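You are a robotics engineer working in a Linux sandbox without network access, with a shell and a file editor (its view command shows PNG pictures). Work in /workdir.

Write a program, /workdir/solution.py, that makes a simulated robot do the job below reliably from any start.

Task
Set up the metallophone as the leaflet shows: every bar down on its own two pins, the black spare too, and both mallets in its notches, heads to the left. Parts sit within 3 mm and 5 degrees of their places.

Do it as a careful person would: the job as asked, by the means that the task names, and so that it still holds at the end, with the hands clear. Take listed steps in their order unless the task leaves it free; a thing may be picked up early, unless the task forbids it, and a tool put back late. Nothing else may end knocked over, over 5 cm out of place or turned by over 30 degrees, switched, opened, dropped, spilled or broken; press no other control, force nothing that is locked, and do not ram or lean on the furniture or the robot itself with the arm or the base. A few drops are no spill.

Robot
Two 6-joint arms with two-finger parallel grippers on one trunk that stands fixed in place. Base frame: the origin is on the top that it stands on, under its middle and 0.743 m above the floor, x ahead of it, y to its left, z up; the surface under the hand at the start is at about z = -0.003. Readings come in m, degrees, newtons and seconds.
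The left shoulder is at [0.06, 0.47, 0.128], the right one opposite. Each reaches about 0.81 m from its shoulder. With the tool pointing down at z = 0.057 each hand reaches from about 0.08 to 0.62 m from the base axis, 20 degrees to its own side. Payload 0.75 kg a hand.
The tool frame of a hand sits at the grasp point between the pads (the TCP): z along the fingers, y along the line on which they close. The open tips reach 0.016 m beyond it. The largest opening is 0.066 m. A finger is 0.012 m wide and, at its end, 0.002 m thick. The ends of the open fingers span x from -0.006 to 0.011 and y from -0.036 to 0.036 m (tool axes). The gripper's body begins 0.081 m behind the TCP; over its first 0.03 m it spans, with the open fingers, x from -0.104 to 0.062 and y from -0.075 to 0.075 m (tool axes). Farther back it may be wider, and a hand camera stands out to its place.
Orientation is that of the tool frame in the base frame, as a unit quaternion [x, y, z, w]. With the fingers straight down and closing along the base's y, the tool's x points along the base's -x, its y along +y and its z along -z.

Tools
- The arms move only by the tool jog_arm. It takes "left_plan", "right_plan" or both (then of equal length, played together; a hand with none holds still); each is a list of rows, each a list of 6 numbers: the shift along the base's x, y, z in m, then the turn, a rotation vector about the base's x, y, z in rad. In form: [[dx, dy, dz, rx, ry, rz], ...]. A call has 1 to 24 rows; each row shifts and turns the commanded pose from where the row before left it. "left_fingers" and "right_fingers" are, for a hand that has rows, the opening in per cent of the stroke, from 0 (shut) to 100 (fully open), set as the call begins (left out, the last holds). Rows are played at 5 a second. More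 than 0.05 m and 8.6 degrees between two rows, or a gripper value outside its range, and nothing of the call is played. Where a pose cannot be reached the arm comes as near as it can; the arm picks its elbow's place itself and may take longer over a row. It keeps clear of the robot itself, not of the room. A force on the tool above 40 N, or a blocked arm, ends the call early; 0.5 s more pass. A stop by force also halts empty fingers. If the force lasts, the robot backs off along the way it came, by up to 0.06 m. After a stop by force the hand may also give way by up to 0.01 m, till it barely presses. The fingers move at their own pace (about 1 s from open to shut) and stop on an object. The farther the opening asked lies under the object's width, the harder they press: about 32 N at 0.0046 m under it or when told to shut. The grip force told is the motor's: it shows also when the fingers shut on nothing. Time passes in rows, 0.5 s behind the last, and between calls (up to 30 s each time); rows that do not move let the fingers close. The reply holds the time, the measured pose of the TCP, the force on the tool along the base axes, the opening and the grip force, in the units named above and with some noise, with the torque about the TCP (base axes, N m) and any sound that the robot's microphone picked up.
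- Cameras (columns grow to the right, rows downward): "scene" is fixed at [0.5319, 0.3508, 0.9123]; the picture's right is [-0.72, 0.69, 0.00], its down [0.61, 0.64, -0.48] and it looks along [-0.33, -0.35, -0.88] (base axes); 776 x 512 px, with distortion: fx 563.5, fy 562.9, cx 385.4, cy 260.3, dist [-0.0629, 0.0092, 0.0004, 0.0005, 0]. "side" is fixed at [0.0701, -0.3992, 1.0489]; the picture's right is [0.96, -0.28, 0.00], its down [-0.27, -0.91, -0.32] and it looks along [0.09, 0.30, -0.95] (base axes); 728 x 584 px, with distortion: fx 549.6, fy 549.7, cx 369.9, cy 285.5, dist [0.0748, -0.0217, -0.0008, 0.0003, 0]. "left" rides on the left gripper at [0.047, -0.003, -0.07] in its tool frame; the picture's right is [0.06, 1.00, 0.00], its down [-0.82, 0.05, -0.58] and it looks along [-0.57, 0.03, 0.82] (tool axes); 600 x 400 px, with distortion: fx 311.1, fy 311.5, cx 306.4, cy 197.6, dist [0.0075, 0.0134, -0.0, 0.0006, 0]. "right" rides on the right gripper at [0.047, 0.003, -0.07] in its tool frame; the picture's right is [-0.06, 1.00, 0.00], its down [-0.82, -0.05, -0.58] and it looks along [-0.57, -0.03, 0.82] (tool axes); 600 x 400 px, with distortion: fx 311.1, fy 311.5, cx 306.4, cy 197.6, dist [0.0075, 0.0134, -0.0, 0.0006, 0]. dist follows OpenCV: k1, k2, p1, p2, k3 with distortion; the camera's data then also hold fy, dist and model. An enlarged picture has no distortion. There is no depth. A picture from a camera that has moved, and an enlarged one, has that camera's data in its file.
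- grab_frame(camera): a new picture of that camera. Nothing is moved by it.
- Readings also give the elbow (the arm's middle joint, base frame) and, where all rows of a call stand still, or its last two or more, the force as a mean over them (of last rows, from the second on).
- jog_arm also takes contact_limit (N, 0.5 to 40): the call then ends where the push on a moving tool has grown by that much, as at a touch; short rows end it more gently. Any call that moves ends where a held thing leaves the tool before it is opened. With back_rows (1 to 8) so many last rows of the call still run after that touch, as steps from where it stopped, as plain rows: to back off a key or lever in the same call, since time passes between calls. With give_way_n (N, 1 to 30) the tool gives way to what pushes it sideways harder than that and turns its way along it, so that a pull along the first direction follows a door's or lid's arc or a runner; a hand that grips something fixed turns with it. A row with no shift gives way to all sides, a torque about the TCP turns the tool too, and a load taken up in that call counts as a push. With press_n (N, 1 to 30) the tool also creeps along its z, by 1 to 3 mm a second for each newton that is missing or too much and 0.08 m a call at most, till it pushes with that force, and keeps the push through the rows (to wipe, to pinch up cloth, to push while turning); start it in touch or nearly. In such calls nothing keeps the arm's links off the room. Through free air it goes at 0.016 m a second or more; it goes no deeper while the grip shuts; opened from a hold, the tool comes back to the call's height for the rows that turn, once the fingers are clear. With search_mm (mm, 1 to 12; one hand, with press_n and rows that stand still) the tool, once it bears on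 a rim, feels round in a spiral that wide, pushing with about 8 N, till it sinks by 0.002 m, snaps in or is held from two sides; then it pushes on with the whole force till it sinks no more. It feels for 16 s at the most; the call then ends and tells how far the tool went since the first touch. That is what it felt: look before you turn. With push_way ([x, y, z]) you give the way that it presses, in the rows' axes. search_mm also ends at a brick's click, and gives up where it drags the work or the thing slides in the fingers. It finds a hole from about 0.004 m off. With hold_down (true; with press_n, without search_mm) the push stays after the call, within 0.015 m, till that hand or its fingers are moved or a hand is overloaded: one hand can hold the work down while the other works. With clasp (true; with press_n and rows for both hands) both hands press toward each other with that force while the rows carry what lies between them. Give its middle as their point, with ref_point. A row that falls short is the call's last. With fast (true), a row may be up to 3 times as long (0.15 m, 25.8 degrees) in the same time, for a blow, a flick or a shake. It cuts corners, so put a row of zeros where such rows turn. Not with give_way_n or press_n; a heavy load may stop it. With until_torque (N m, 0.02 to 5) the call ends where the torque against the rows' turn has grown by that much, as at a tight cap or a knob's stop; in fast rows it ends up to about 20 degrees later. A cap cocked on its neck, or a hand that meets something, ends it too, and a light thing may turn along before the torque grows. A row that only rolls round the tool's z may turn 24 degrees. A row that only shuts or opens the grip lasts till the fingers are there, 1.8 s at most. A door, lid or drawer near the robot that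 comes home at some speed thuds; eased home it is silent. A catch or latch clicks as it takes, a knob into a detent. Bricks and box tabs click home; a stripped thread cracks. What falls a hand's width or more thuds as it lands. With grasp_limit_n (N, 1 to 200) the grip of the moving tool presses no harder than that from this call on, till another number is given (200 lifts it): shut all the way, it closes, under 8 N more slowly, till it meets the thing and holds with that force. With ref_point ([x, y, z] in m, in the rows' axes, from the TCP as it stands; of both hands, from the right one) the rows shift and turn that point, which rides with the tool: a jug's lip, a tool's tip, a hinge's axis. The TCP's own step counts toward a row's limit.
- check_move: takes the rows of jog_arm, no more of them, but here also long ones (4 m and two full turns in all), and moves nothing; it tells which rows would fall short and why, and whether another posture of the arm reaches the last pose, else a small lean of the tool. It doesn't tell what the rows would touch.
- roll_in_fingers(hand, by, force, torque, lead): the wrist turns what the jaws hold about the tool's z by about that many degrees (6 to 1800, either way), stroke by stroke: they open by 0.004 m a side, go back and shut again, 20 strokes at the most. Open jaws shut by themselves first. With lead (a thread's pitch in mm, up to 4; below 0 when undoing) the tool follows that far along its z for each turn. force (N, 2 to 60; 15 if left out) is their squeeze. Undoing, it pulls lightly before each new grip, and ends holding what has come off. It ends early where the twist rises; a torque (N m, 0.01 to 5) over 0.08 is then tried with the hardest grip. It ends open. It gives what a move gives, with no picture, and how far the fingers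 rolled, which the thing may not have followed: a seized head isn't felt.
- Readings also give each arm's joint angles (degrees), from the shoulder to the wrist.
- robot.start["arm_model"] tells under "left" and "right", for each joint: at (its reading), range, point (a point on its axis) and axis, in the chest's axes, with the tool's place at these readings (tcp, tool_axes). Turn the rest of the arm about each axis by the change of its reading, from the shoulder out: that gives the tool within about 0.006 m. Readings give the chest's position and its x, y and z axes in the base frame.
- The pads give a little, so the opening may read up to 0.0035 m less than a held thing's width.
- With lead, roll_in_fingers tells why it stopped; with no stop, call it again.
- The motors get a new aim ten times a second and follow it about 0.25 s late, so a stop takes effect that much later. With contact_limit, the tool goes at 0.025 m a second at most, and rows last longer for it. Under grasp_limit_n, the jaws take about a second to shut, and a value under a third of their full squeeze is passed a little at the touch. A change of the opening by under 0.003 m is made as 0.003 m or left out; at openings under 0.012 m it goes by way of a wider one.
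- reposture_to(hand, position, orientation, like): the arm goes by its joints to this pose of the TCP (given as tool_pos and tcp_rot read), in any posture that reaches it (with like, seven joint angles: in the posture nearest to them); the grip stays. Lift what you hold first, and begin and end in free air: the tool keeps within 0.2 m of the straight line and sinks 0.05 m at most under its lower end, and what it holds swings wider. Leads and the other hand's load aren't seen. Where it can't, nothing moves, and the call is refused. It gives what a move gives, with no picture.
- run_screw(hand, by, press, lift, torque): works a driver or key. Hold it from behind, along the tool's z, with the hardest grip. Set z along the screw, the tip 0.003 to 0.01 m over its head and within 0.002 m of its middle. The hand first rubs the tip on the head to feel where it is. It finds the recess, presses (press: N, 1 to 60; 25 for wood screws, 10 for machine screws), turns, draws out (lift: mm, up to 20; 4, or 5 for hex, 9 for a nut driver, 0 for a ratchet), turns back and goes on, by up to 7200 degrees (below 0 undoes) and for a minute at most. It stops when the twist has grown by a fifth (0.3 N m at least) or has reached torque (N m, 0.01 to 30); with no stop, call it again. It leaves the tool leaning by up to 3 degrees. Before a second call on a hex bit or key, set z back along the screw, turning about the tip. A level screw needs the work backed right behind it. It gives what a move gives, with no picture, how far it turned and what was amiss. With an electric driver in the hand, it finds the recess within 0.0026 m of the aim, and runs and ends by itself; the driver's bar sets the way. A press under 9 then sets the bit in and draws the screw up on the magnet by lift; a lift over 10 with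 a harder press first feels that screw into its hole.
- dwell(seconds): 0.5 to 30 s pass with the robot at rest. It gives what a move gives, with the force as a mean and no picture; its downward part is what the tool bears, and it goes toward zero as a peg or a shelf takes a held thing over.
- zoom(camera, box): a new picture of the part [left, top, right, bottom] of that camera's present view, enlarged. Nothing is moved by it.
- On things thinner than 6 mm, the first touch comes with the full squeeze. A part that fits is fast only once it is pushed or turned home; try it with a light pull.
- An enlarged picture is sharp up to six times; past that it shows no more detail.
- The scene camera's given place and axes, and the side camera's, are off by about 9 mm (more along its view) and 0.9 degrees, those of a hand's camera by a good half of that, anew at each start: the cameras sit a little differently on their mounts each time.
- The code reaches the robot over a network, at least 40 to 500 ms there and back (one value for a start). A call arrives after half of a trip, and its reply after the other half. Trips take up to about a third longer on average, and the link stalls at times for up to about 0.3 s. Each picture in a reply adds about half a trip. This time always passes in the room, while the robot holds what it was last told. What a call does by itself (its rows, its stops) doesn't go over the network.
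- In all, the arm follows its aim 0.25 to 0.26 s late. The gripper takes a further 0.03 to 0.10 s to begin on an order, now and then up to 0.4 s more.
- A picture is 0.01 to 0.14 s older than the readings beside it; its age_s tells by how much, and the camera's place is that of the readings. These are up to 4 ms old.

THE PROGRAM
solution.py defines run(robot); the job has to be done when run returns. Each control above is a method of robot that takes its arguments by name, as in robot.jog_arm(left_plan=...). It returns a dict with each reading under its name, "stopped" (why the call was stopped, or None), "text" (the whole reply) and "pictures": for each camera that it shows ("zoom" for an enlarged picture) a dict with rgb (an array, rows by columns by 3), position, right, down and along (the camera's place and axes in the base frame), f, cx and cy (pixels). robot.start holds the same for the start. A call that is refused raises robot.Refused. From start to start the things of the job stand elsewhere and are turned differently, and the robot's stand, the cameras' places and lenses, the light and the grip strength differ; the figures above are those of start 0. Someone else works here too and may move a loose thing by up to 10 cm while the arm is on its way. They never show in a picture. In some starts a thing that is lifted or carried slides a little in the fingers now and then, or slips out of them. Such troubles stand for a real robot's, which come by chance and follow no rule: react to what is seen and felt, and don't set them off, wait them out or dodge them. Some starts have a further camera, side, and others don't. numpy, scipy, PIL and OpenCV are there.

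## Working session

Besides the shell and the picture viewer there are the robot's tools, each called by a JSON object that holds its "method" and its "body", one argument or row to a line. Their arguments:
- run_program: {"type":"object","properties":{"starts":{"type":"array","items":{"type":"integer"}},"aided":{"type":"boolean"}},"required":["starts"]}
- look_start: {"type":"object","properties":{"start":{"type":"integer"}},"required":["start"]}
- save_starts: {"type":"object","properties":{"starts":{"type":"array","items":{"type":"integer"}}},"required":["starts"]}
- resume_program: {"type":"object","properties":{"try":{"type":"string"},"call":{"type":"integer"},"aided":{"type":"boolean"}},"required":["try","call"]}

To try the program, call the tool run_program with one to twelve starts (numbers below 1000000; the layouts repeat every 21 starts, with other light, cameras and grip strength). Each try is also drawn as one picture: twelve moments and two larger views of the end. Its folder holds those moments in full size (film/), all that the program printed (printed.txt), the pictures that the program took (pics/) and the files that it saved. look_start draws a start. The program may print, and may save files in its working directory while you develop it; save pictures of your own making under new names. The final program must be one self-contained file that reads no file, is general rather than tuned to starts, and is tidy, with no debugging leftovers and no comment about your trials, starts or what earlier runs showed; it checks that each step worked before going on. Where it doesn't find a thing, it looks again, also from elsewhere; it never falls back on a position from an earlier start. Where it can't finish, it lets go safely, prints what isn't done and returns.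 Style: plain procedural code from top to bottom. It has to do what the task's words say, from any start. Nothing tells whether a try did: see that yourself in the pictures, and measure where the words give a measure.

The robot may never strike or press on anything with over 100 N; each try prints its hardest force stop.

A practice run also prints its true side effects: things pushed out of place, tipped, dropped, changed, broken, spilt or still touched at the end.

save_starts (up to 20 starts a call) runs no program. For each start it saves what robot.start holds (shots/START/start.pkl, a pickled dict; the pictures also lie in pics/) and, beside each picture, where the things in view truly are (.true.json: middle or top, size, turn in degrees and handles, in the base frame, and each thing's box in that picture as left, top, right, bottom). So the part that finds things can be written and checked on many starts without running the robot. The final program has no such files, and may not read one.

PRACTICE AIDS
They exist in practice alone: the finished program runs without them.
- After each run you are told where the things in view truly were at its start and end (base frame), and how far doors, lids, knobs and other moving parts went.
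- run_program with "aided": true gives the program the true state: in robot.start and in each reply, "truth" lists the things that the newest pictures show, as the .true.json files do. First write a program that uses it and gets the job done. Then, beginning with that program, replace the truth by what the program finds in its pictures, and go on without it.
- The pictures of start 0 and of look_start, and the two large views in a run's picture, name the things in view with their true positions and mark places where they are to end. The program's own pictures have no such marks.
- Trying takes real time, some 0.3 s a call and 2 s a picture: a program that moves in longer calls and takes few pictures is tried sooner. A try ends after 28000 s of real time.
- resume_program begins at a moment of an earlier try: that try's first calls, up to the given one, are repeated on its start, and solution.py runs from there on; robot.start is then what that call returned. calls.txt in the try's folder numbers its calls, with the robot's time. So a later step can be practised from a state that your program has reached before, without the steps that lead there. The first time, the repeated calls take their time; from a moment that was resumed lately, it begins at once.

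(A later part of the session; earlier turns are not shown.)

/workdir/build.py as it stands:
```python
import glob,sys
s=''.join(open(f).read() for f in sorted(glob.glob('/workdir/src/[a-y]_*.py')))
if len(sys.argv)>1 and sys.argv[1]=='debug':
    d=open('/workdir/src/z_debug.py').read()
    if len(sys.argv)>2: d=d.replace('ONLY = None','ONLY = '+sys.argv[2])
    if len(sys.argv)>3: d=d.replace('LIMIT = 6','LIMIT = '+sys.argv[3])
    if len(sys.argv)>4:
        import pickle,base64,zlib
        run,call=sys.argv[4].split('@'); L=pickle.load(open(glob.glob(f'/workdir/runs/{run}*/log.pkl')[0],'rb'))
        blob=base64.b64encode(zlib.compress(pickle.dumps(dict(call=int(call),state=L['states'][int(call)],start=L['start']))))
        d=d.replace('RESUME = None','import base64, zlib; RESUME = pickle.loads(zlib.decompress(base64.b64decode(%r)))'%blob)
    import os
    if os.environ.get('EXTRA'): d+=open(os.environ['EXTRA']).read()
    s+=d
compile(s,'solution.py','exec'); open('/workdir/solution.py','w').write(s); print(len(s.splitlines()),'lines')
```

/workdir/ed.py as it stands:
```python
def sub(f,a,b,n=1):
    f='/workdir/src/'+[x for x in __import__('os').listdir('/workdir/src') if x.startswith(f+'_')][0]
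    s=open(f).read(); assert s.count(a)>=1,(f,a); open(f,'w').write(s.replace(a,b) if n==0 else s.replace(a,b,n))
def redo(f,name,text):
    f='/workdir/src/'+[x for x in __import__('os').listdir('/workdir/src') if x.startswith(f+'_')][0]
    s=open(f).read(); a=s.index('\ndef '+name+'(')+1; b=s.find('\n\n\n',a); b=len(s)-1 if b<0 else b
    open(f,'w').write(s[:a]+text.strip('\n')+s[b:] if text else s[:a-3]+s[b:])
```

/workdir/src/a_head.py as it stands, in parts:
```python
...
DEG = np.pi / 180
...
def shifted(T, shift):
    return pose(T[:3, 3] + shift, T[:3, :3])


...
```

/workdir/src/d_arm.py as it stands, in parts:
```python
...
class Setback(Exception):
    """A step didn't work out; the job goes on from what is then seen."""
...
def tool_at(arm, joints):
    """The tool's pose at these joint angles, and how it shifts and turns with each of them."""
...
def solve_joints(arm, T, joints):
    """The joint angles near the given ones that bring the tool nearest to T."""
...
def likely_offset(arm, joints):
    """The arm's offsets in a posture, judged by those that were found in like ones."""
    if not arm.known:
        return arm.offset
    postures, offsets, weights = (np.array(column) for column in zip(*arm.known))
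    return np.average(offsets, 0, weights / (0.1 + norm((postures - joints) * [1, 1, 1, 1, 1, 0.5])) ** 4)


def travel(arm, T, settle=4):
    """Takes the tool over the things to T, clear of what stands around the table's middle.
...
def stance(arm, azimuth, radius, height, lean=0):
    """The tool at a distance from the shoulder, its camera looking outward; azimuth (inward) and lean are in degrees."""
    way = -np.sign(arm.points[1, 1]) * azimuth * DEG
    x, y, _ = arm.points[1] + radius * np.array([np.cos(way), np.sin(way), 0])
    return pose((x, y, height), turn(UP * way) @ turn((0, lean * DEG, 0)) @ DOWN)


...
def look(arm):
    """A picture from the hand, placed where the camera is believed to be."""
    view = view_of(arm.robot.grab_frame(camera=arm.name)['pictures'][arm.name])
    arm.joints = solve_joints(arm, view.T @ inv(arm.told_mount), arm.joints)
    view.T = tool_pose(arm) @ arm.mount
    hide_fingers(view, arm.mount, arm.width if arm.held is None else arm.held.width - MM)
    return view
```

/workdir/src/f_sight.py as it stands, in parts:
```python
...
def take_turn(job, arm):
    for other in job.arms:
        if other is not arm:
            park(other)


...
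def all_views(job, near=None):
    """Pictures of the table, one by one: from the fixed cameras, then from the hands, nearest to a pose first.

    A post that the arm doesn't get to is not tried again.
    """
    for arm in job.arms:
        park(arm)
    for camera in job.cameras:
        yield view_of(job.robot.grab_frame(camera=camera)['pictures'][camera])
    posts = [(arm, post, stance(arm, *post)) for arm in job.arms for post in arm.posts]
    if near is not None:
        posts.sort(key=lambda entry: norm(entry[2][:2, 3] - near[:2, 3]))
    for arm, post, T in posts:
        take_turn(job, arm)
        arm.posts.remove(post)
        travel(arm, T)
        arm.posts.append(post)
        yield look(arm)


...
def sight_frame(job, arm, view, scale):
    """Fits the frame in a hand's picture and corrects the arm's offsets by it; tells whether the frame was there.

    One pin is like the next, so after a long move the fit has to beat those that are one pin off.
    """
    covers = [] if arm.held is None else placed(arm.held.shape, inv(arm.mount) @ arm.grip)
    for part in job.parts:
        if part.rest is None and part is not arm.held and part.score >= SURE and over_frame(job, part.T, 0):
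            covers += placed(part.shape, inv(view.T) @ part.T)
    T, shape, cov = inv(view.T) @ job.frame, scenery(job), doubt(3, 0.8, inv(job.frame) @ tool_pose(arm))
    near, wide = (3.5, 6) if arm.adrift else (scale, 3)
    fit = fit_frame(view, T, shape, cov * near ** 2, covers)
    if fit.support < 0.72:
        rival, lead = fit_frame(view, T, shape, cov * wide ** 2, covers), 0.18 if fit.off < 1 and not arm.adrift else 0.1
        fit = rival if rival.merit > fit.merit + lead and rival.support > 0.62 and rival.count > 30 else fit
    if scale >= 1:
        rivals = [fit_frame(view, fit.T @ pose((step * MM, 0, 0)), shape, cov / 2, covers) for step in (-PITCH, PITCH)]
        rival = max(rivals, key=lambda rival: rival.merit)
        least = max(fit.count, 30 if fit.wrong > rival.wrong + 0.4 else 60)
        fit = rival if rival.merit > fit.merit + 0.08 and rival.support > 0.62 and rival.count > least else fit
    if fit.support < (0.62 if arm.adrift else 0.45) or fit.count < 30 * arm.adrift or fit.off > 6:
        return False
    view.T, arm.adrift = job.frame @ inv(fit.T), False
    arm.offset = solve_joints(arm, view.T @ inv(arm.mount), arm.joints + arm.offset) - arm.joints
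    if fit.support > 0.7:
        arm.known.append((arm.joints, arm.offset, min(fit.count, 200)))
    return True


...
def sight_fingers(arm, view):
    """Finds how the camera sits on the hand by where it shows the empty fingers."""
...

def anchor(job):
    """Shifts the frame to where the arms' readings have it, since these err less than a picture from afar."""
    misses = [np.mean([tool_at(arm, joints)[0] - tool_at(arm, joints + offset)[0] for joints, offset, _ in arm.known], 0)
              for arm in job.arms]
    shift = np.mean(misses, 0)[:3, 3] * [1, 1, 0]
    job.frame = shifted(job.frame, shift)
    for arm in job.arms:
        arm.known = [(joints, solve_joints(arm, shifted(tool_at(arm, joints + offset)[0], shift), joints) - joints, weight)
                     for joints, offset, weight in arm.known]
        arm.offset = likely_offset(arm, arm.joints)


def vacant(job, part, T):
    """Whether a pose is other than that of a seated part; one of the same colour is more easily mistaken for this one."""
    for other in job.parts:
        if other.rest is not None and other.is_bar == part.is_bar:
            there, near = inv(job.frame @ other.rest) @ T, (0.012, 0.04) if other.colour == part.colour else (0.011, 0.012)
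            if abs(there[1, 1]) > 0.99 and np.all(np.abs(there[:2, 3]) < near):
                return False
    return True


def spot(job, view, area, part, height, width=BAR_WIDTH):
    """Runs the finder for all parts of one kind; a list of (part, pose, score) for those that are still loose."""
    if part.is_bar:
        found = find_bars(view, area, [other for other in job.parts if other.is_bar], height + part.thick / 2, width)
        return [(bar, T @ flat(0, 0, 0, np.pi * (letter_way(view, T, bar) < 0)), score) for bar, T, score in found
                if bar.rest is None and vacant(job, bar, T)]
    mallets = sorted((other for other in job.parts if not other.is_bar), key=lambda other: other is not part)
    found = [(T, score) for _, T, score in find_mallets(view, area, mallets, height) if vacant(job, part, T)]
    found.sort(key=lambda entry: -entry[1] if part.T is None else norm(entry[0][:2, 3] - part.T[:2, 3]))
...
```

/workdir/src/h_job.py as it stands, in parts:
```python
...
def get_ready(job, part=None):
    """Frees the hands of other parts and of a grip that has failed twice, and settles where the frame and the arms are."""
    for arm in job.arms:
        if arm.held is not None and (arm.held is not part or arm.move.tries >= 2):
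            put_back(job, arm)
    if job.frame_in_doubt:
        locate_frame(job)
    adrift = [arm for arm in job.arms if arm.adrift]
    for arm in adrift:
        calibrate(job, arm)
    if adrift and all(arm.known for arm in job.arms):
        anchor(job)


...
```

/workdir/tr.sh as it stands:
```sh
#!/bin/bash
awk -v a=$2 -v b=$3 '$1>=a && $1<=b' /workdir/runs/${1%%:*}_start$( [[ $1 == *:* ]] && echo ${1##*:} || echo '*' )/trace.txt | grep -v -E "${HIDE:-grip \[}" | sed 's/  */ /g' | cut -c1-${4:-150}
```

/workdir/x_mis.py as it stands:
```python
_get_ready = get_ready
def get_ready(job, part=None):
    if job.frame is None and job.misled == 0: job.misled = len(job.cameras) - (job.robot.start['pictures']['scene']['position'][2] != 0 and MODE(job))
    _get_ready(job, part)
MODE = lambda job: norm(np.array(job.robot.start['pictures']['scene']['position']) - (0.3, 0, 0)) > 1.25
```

```bash
cd /workdir && HIDE="spot|worth|fingers sup|advance" ./tr.sh 045:51 4 20 120 | tail -n +9; echo; HIDE="spot|worth|fingers sup|advance" ./tr.sh 045:74 11 17 120; for d in runs/045_*; do echo $d $(grep -E "anchor" $d/trace.txt | head -2 | cut -c12- | sed 's/  */ /g'); done
```

```text
 4 5.4 calibrate
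 5 13.4 travel l [169.1 231.7 200. ] left [-3.3 3.3 -1.7] [0. 0.3 0.2] w 66.0
 6 13.4 fit#9 frame sup 0.37 n 160 off 2.3 [-7.3 -1.7 -3.8] [ 2.2 -0.6 -5.8] 
 6 13.4 fit#10 frame sup 0.95 n 383 off 5.1 [ 47.2 -78.4 -3.6] [ 0.1 -0.4 1.6] 
 6 13.4 fit#11 frame sup 0.68 n 273 off 4.0 [-0.9 2.1 3.9] [-1.3 0. -0.1] 
 6 13.4 fit#12 frame sup 0.74 n 306 off 4.5 [ 0.4 -1. -3.2] [1.7 0.1 0. ] 
 7 18.3 travel l [208.7 218.6 160. ] left [ 0.6 -0.4 -1.9] [ 0.3 -0.2 -0. ] w 66.0
 8 18.3 fit#14 frame sup 0.06 n 32 off 2.5 [ 4.3 -8.7 5.7] [-1.1 -0.4 0.6] 
 8 18.3 fit#15 frame sup 0.91 n 482 off 5.0 [ -7.8 -11.4 42.5] [-0.1 -0. 0.2] 
 8 18.3 fit#16 frame sup 0.64 n 328 off 3.4 [0.4 0.7 2.2] [-1.4 -0.5 -0.1] 
 8 18.3 fit#17 frame sup 0.75 n 391 off 4.7 [-0.3 -0.1 -2.6] [ 2.1 0.3 -0.1] 
 9 22.6 travel l [194.1 177.1 130. ] left [ 0.5 -2.1 -1.1] [ 0.3 -0.1 0.2] w 66.0
 10 22.6 fit#19 frame sup 0.98 n 402 off 4.6 [13.7 3.1 9.4] [ 0.1 -0.1 0. ] 
 10 22.6 fit#20 frame sup 0.58 n 237 off 3.0 [-1.2 1.9 5.9] [-0.4 0.1 -0.1] 
 10 22.6 fit#21 frame sup 0.64 n 237 off 3.8 [ 3.1 -1.9 -6.5] [ 0.7 -0.3 0.2] 
 10 22.6 mount [-4.7 -8.1 1. ] offset [ 0.7 -16.3 20.5 0.4 -4.1 -1.1]
 10 22.6 calibrate
 11 27.8 travel l [328. 437.1 220. ] left [-1.8 -1.1 5.1] [ 0.1 -1.1 -0.2] w 66.0
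 12 32.6 travel r [212.3 -0.5 200. ] left [-1.1 -1.1 -1.9] [-0.7 -0.1 -0.6] w 66.0
 13 32.6 fit#23 frame sup 0.35 n 129 off 3.2 [-2.5 -5.3 0.3] [-0.7 4.6 -7.4] 
 13 32.6 fit#24 frame sup 0.26 n 92 off 3.6 [ 35.5 -74.9 -47.3] [-10.6 -3.3 -2.2] 
 13 32.6 fit#25 frame sup 0.37 n 129 off 0.6 [ 0. -1.8 -0.2] [-0.2 -0. -0. ] 
 13 32.6 fit#26 frame sup 0.36 n 133 off 0.7 [-0. 1.9 0.1] [ 0.2 -0. -0. ] 
 14 36.6 travel r [239.3 -3.4 160. ] left [ 1.1 -1.8 -2.8] [-0.3 0.4 -0.1] w 66.0
 15 36.6 fit#28 frame sup 0.14 n 52 off 2.8 [22.3 21.1 16.9] [ 4.2 -5.2 0.5] 
 15 36.6 fit#29 frame sup 0.96 n 411 off 5.2 [ 27.4 -79. -1.2] [ 1.9 4.3 -0.6] 
 15 36.6 fit#30 frame sup 0.66 n 285 off 3.8 [-0.1 -1.6 3.5] [ 1.5 -0. 0.2] 
 15 36.6 fit#31 frame sup 0.66 n 274 off 3.5 [ 0.1 0.9 -2.9] [-1.5 -0. -0.3] 
 16 41.5 travel r [214.3 5.5 130. ] left [ 1.5 -2.1 1.8] [-0.2 0.2 0.2] w 66.0
 17 41.5 fit#33 frame sup 0.05 n 20 off 2.0 [6.1 4.7 5. ] [ 1. -0.2 -0.6] 
 17 41.5 fit#34 frame sup 0.23 n 92 off 3.6 [ 1.5 21.1 26.8] [ 4.1 -3.5 3.6] 
 17 41.5 fit#35 frame sup 0.05 n 19 off 0.3 [ 0.3 -0.4 0.3] [ 0. -0. -0.1] 
 17 41.5 fit#36 frame sup 0.05 n 20 off 0.6 [0.9 0.3 0.3] [-0. -0.3 0.1] 
 17 41.5 SETBACK the right hand does not see the frame where it should be
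 17 41.5 locate_frame
 18 51.6 !! None ["row 13 (row 13: the arm would meet the robot's body; short by 0.014 m and 3.0 degrees)"]
 18 51.6 SETBACK the right arm did not get there
 18 51.6 locate_frame
 19 52.6 !! None ["row 1 (row 1: the arm would meet the robot's body; short by 0.011 m and 2.0 degrees)"]
 19 52.6 SETBACK the right arm did not get there
 19 52.6 locate_frame
 20 53.6 !! None ["row 1 (row 1: the arm would meet the robot's body; short by 0.01 m and 2.0 degrees)"]
 20 53.6 SETBACK the right arm did not get there
 20 53.6 locate_frame

 11 25.1 travel l [328.1 436.9 220. ] left [-2.7 -1.5 0.2] [-0.1 0.5 0.6] w 66.0
 12 29.2 travel r [261.5 -80.8 200. ] left [-2. -0.9 -3.2] [-0.6 0.6 0.5] w 66.0
 13 29.2 fit#22 frame sup 0.61 n 289 off 3.3 [34.7 16.9 -5.4] [ 4.5 -1.7 -2.9] 
 13 29.2 fit#23 frame sup 0.61 n 287 off 2.0 [38. 16.8 -5.6] [ 4.2 -2. -3. ] 
 13 29.2 fit#24 frame sup 0.39 n 185 off 2.1 [-1.4 -1.4 -4. ] [-0. -0.2 0. ] 
 13 29.2 fit#25 frame sup 0.94 n 404 off 6.8 [-2.3 0.3 -5.9] [-2.6 0.3 0.1] 
 14 33.0 travel r [317.5 -78.9 160. ] left [ 0.2 -0.4 -2.5] [-0.3 -0. 0.1] w 66.0
 15 33.0 fit#27 frame sup 0.56 n 308 off 3.4 [35.4 11.2 -0.3] [-1.4 -2.1 -3. ] 
 15 33.0 fit#28 frame sup 0.57 n 310 off 2.0 [37.7 11.6 -0. ] [-0.7 -3.1 -3. ] 
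 15 33.0 fit#29 frame sup 0.49 n 269 off 5.5 [-5.8 4.7 -6.2] [-0.7 0.5 0.3] 
 15 33.0 fit#30 frame sup 0.94 n 474 off 6.9 [ -5.6 3.8 -10.6] [2.4 0.4 0.2] 
 16 36.8 travel r [289. -27.5 130. ] left [-2.4 1.9 -2.8] [0.1 0.2 0. ] w 66.0
 17 36.8 fit#32 frame sup 0.64 n 317 off 3.2 [32.6 13. -6.8] [ 3.6 -2. -3. ] 
 17 36.8 fit#33 frame sup 0.63 n 317 off 2.3 [ 31.9 16.8 -11.5] [ 7.3 -2.2 -2.9] 
 17 36.8 fit#34 frame sup 0.38 n 199 off 1.6 [-1.8 -1.4 -2.5] [0.1 0.2 0.2] 
 17 36.8 fit#35 frame sup 0.94 n 422 off 5.1 [-2.1 0.4 -3.7] [-2.3 0.3 0.1] 
 17 36.8 SETBACK the right hand does not see the frame where it should be
 17 36.8 locate_frame
runs/045_start45 anchor [237.3 7.4 0. ] anchored [241.6 12. 0. ] [-0.1 -0.7 -0.8 0.6 1.6 -0.6] [ 0.7 0.2 -1.4 -2.4 2.1 0.7]
runs/045_start47 anchor [ 259.7 -117.2 0. ] anchored [ 251.6 -117.1 0. ] [-0.6 -1.8 1.6 1.2 -2.2 0.1] [-0.8 0.3 -1.4 1.4 2.1 -0.8]
runs/045_start51
runs/045_start52 anchor [270.2 65.9 0. ] anchored [305.7 33.8 0. ] [-1.2 -1.2 1.3 3.1 -1.1 -1.1] [ 1. 1.2 -2.1 -3.5 2.4 1. ]
runs/045_start61 anchor [225. -92.1 0. ] anchored [231.5 -80.1 0. ] [-0.8 0.1 -1.8 2.2 1.4 2.8] [ 0.3 -1.9 0.6 0.1 -1.5 -0.8]
runs/045_start66 anchor [233.5 15.7 0. ] anchored [241.2 12. 0. ] [-0.2 -0.6 -1. 0.9 1.8 -0.5] [ 0.7 0.3 -1.5 -2.3 2.3 0.2]
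runs/045_start70 anchor [266.9 -69.6 0. ] anchored [256.6 -49.3 0. ] [-0.4 -1.4 0.4 0.9 0.1 2.2] [-1.9 0.2 -1.9 3.1 3.3 -1.5]
runs/045_start72 anchor [241.4 50.7 0. ] anchored [258.1 39.6 0. ] [ 0.2 -0. -0.8 0.2 1.1 -1.3] [ 1.8 0.4 -1. -4.7 0.8 1.1]
runs/045_start74 anchor [316.2 12.9 0. ] anchored [314.1 -27.9 0. ] [-1. 0.2 -1.9 2.5 2.2 -0.3] [-0.6 -1.2 -0.1 1.5 0.2 -3.8]
runs/045_start75 anchor [201.1 -56.5 0. ] anchored [204.8 -37.9 0. ] [ 0.5 1.3 -1.3 -2.8 2.8 -0.1] [ 1. -0.3 0.7 -1.7 0.7 1.3]
```

```bash
cd /workdir && cat > e9.py <<'E'
from ed import *
redo('f','anchor','')
redo('f','calibrate','''def anchor(job):
    """Shifts the frame to where the arms' readings have it, since these err less than a picture from afar."""
    arms = [arm for arm in job.arms if arm.known]
    misses = [tool_at(arm, joints)[0] - tool_at(arm, joints + offset)[0] for arm in arms for joints, offset, _ in arm.known]
    shift = np.mean(misses, 0)[:3, 3] * [1, 1, 0]
    job.frame = shifted(job.frame, shift)
    for arm in arms:
        arm.known = [(joints, solve_joints(arm, shifted(tool_at(arm, joints + offset)[0], shift), joints) - joints, weight)
                     for joints, offset, weight in arm.known]
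        arm.offset = likely_offset(arm, arm.joints)


def calibrate(job, arm):
    """Finds how the arm's readings err by looking at the frame from high above, then from nearer."""
    take_turn(job, arm)
    seen = 0
    for swing, short, height in ((0, 0.12, 0.2), (-6, 0.09, 0.16), (0, 0.06, 0.13)):
        x, y, _ = (job.frame[:3, 3] - arm.points[1]) * [1, -np.sign(arm.points[1, 1]), 1]
        radius = min(np.hypot(x, y) - (0 if arm.held else short), 0.5)
        travel(arm, stance(arm, min(np.arctan2(y, x) / DEG + swing, 72), radius, height))
        view = look(arm)
        if arm.held is None and len(arm.finger_fits) < 3:
            sight_fingers(arm, view)
        seen += sight_frame(job, arm, view, 1.2)
        if arm.known:
            anchor(job)
    if seen < 2:
        job.frame_in_doubt, job.misled, arm.offset, arm.known = True, job.misled + 1, np.zeros(6), []
        raise Setback('the %s hand does not see the frame where it should be' % arm.name)
''')
sub('h','''    adrift = [arm for arm in job.arms if arm.adrift]
    for arm in adrift:
        calibrate(job, arm)
    if adrift and all(arm.known for arm in job.arms):
        anchor(job)
''','''    for arm in job.arms:
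        if arm.adrift:
            calibrate(job, arm)
''')
sub('f','''    if fit.support < (0.62 if arm.adrift else 0.45) or fit.count < 30 * arm.adrift or fit.off > 6:
''','''    plain = fit.support > 0.85 and fit.count > 150
    if fit.support < (0.62 if arm.adrift else 0.45) or fit.count < 30 * arm.adrift or (fit.off > 6 and not plain):
''')
E
python3 e9.py && EXTRA=x_mis.py python3 build.py debug "[0]" 8
```

```text
2230 lines
```

{"method": "run_program", "body": {
  "starts": [51,52,74,61]
}}

```text
start 51: the program ran to its end; ended at 131 s after 52 calls; force stops 0; side effects: none; picture: runs/046_start51/film.png
truly, at the start (base frame, m): metallophone frame middle [0.26, 0.041, 0.024], turned 0.0 degrees; long red bar middle [0.325, 0.344, 0.014], turned 17.0 degrees; long orange bar middle [0.198, -0.215, 0.014], turned -22.0 degrees; long yellow bar middle [0.454, 0.383, 0.014], turned 17.0 degrees; long green bar middle [0.365, -0.283, 0.014], turned -22.0 degrees; long teal bar middle [0.239, 0.317, 0.014], turned 17.0 degrees; long blue bar middle [0.282, -0.249, 0.014], turned -22.0 degrees; long purple bar middle [0.497, 0.397, 0.014], turned 17.0 degrees; short red bar middle [0.324, -0.266, 0.014], turned -22.0 degrees; short orange bar middle [0.368, 0.357, 0.014], turned 17.0 degrees; short yellow bar middle [0.157, -0.199, 0.014], turned -22.0 degrees; short green bar middle [0.407, -0.3, 0.014], turned -22.0 degrees; short teal bar middle [0.282, 0.33, 0.014], turned 17.0 degrees; short blue bar middle [0.228, -0.311, 0.006], turned -15.0 degrees; spare black bar middle [0.411, 0.37, 0.014], turned 17.0 degrees; ball mallet middle [0.494, 0.008, 0.016], turned -97.0 degrees
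truly, at the end (base frame, m): metallophone frame middle [0.26, 0.041, 0.024], turned 0.0 degrees; long red bar middle [0.325, 0.344, 0.014], turned 17.0 degrees; long orange bar middle [0.198, -0.215, 0.014], turned -22.0 degrees; long yellow bar middle [0.454, 0.383, 0.014], turned 17.0 degrees; long green bar middle [0.365, -0.283, 0.014], turned -22.0 degrees; long teal bar middle [0.239, 0.317, 0.014], turned 17.0 degrees; long blue bar middle [0.282, -0.249, 0.014], turned -22.0 degrees; long purple bar middle [0.497, 0.397, 0.014], turned 17.0 degrees; short red bar middle [0.324, -0.266, 0.014], turned -22.0 degrees; short orange bar middle [0.368, 0.357, 0.014], turned 17.0 degrees; short yellow bar middle [0.157, -0.199, 0.014], turned -22.0 degrees; short green bar middle [0.407, -0.3, 0.014], turned -22.0 degrees; short teal bar middle [0.282, 0.33, 0.014], turned 17.0 degrees; short blue bar middle [0.228, -0.311, 0.006], turned -15.0 degrees; spare black bar middle [0.372, 0.145, 0.022], turned -91.0 degrees; ball mallet middle [0.494, 0.008, 0.016], turned -97.0 degrees
Not done: long red bar, long orange bar, long yellow bar, long green bar, long teal bar, long blue bar, long purple bar, short red bar, short orange bar, short yellow bar, short green bar, short teal bar, short blue bar, first mallet, second mallet
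setbacks 0 calls 52 pics 21 robot time 126 real 163

start 52: the program ran to its end; ended at 120 s after 52 calls; force stops 0; side effects: none; picture: runs/046_start52/film.png
truly, at the start (base frame, m): metallophone frame middle [0.305, 0.033, 0.025], turned -82.0 degrees; long red bar middle [0.281, 0.359, 0.015], turned 14.0 degrees; long orange bar middle [0.388, -0.321, 0.015], turned 20.0 degrees; long yellow bar middle [0.412, 0.392, 0.015], turned 14.0 degrees; long green bar middle [0.557, -0.259, 0.015], turned 20.0 degrees; long teal bar middle [0.193, 0.338, 0.015], turned 14.0 degrees; long blue bar middle [0.472, -0.29, 0.015], turned 20.0 degrees; long purple bar middle [0.455, 0.403, 0.015], turned 14.0 degrees; short red bar middle [0.514, -0.275, 0.015], turned 20.0 degrees; short orange bar middle [0.324, 0.37, 0.015], turned 14.0 degrees; short yellow bar middle [0.345, -0.337, 0.015], turned 20.0 degrees; short green bar middle [0.599, -0.244, 0.015], turned 20.0 degrees; short teal bar middle [0.237, 0.349, 0.015], turned 14.0 degrees; short blue bar middle [0.43, -0.306, 0.015], turned 20.0 degrees; spare black bar middle [0.368, 0.381, 0.015], turned 14.0 degrees; ball mallet middle [0.463, 0.066, 0.017], turned -79.0 degrees
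truly, at the end (base frame, m): metallophone frame middle [0.305, 0.033, 0.025], turned -82.0 degrees; long red bar middle [0.281, 0.359, 0.015], turned 14.0 degrees; long orange bar middle [0.388, -0.321, 0.015], turned 20.0 degrees; long yellow bar middle [0.412, 0.392, 0.015], turned 14.0 degrees; long green bar middle [0.557, -0.259, 0.015], turned 20.0 degrees; long teal bar middle [0.193, 0.338, 0.015], turned 14.0 degrees; long blue bar middle [0.472, -0.29, 0.015], turned 20.0 degrees; long purple bar middle [0.455, 0.403, 0.015], turned 14.0 degrees; short red bar middle [0.514, -0.275, 0.015], turned 20.0 degrees; short orange bar middle [0.324, 0.37, 0.015], turned 14.0 degrees; short yellow bar middle [0.345, -0.337, 0.015], turned 20.0 degrees; short green bar middle [0.599, -0.244, 0.015], turned 20.0 degrees; short teal bar middle [0.237, 0.349, 0.015], turned 14.0 degrees; short blue bar middle [0.43, -0.306, 0.015], turned 20.0 degrees; spare black bar middle [0.422, -0.063, 0.023], turned -172.0 degrees; ball mallet middle [0.463, 0.066, 0.017], turned -79.0 degrees
Not done: long red bar, long orange bar, long yellow bar, long green bar, long teal bar, long blue bar, long purple bar, short red bar, short orange bar, short yellow bar, short green bar, short teal bar, short blue bar, first mallet, second mallet
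setbacks 0 calls 52 pics 21 robot time 116 real 154

start 74: the program ran to its end; ended at 170 s after 69 calls; force stops 0; side effects: none; picture: runs/046_start74/film.png
truly, at the start (base frame, m): metallophone frame middle [0.312, -0.025, 0.02], turned -102.0 degrees; long red bar middle [0.312, 0.34, 0.009], turned -15.0 degrees; long orange bar middle [0.41, -0.393, 0.009], turned 18.0 degrees; long yellow bar middle [0.443, 0.305, 0.009], turned -15.0 degrees; long green bar middle [0.581, -0.337, 0.009], turned 18.0 degrees; long teal bar middle [0.225, 0.363, 0.009], turned -15.0 degrees; long blue bar middle [0.496, -0.365, 0.009], turned 18.0 degrees; long purple bar middle [0.486, 0.294, 0.009], turned -15.0 degrees; short red bar middle [0.539, -0.351, 0.009], turned 18.0 degrees; short orange bar middle [0.356, 0.328, 0.009], turned -15.0 degrees; short yellow bar middle [0.367, -0.406, 0.009], turned 18.0 degrees; short green bar middle [0.624, -0.323, 0.009], turned 18.0 degrees; short teal bar middle [0.269, 0.351, 0.009], turned -15.0 degrees; short blue bar middle [0.453, -0.379, 0.009], turned 18.0 degrees; spare black bar middle [0.399, 0.317, 0.009], turned -15.0 degrees; ball mallet middle [0.512, -0.025, 0.012], turned -95.0 degrees
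truly, at the end (base frame, m): metallophone frame middle [0.312, -0.025, 0.02], turned -102.0 degrees; long red bar middle [0.312, 0.34, 0.009], turned -15.0 degrees; long orange bar middle [0.41, -0.393, 0.009], turned 18.0 degrees; long yellow bar middle [0.443, 0.305, 0.009], turned -15.0 degrees; long green bar middle [0.581, -0.337, 0.009], turned 18.0 degrees; long teal bar middle [0.225, 0.363, 0.009], turned -15.0 degrees; long blue bar middle [0.496, -0.365, 0.009], turned 18.0 degrees; long purple bar middle [0.486, 0.294, 0.009], turned -15.0 degrees; short red bar middle [0.539, -0.351, 0.009], turned 18.0 degrees; short orange bar middle [0.356, 0.328, 0.009], turned -15.0 degrees; short yellow bar middle [0.367, -0.406, 0.009], turned 18.0 degrees; short green bar middle [0.624, -0.323, 0.009], turned 18.0 degrees; short teal bar middle [0.269, 0.351, 0.009], turned -15.0 degrees; short blue bar middle [0.453, -0.379, 0.009], turned 18.0 degrees; spare black bar middle [0.391, -0.156, 0.017], turned 168.0 degrees; ball mallet middle [0.512, -0.025, 0.012], turned -95.0 degrees
Not done: long red bar, long orange bar, long yellow bar, long green bar, long teal bar, long blue bar, long purple bar, short red bar, short orange bar, short yellow bar, short green bar, short teal bar, short blue bar, first mallet, second mallet
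setbacks 0 calls 69 pics 26 robot time 164 real 219

start 61: the program ran to its end; ended at 222 s after 82 calls; force stops 0; side effects: none; picture: runs/046_start61/film.png
truly, at the start (base frame, m): metallophone frame middle [0.228, -0.076, 0.021], turned -90.0 degrees; long red bar middle [0.18, 0.281, 0.01], turned -8.0 degrees; long orange bar middle [0.245, -0.457, 0.01], turned 24.0 degrees; long yellow bar middle [0.314, 0.263, 0.01], turned -8.0 degrees; long green bar middle [0.409, -0.384, 0.01], turned 24.0 degrees; long teal bar middle [0.091, 0.293, 0.01], turned -8.0 degrees; long blue bar middle [0.327, -0.421, 0.01], turned 24.0 degrees; long purple bar middle [0.358, 0.257, 0.01], turned -8.0 degrees; short red bar middle [0.368, -0.402, 0.01], turned 24.0 degrees; short orange bar middle [0.224, 0.275, 0.01], turned -8.0 degrees; short yellow bar middle [0.203, -0.476, 0.01], turned 24.0 degrees; short green bar middle [0.45, -0.366, 0.01], turned 24.0 degrees; short teal bar middle [0.135, 0.287, 0.01], turned -8.0 degrees; short blue bar middle [0.331, -0.521, -0.003], turned 13.0 degrees; spare black bar middle [0.269, 0.269, 0.01], turned -8.0 degrees; ball mallet middle [0.399, -0.111, 0.013], turned -83.0 degrees
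truly, at the end (base frame, m): metallophone frame middle [0.228, -0.075, 0.021], turned -90.0 degrees; long red bar middle [0.18, 0.281, 0.01], turned -8.0 degrees; long orange bar middle [0.245, -0.457, 0.01], turned 24.0 degrees; long yellow bar middle [0.314, 0.263, 0.01], turned -8.0 degrees; long green bar middle [0.409, -0.384, 0.01], turned 24.0 degrees; long teal bar middle [0.091, 0.293, 0.01], turned -8.0 degrees; long blue bar middle [0.327, -0.421, 0.01], turned 24.0 degrees; long purple bar middle [0.358, 0.257, 0.01], turned -8.0 degrees; short red bar middle [0.368, -0.402, 0.01], turned 24.0 degrees; short orange bar middle [0.224, 0.275, 0.01], turned -8.0 degrees; short yellow bar middle [0.203, -0.476, 0.01], turned 24.0 degrees; short green bar middle [0.45, -0.366, 0.01], turned 24.0 degrees; short teal bar middle [0.135, 0.287, 0.01], turned -8.0 degrees; short blue bar middle [0.331, -0.521, -0.003], turned 13.0 degrees; spare black bar middle [0.332, -0.187, 0.018], turned 179.0 degrees; ball mallet middle [0.399, -0.111, 0.013], turned -83.0 degrees
Not done: long red bar, long orange bar, long yellow bar, long green bar, long teal bar, long blue bar, long purple bar, short red bar, short orange bar, short yellow bar, short green bar, short teal bar, short blue bar, first mallet, second mallet
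setbacks 0 calls 82 pics 29 robot time 222 real 265
```

```bash
cd /workdir && cp -r src old/src_v14 && python3 build.py debug None 25
```

```text
2225 lines
```

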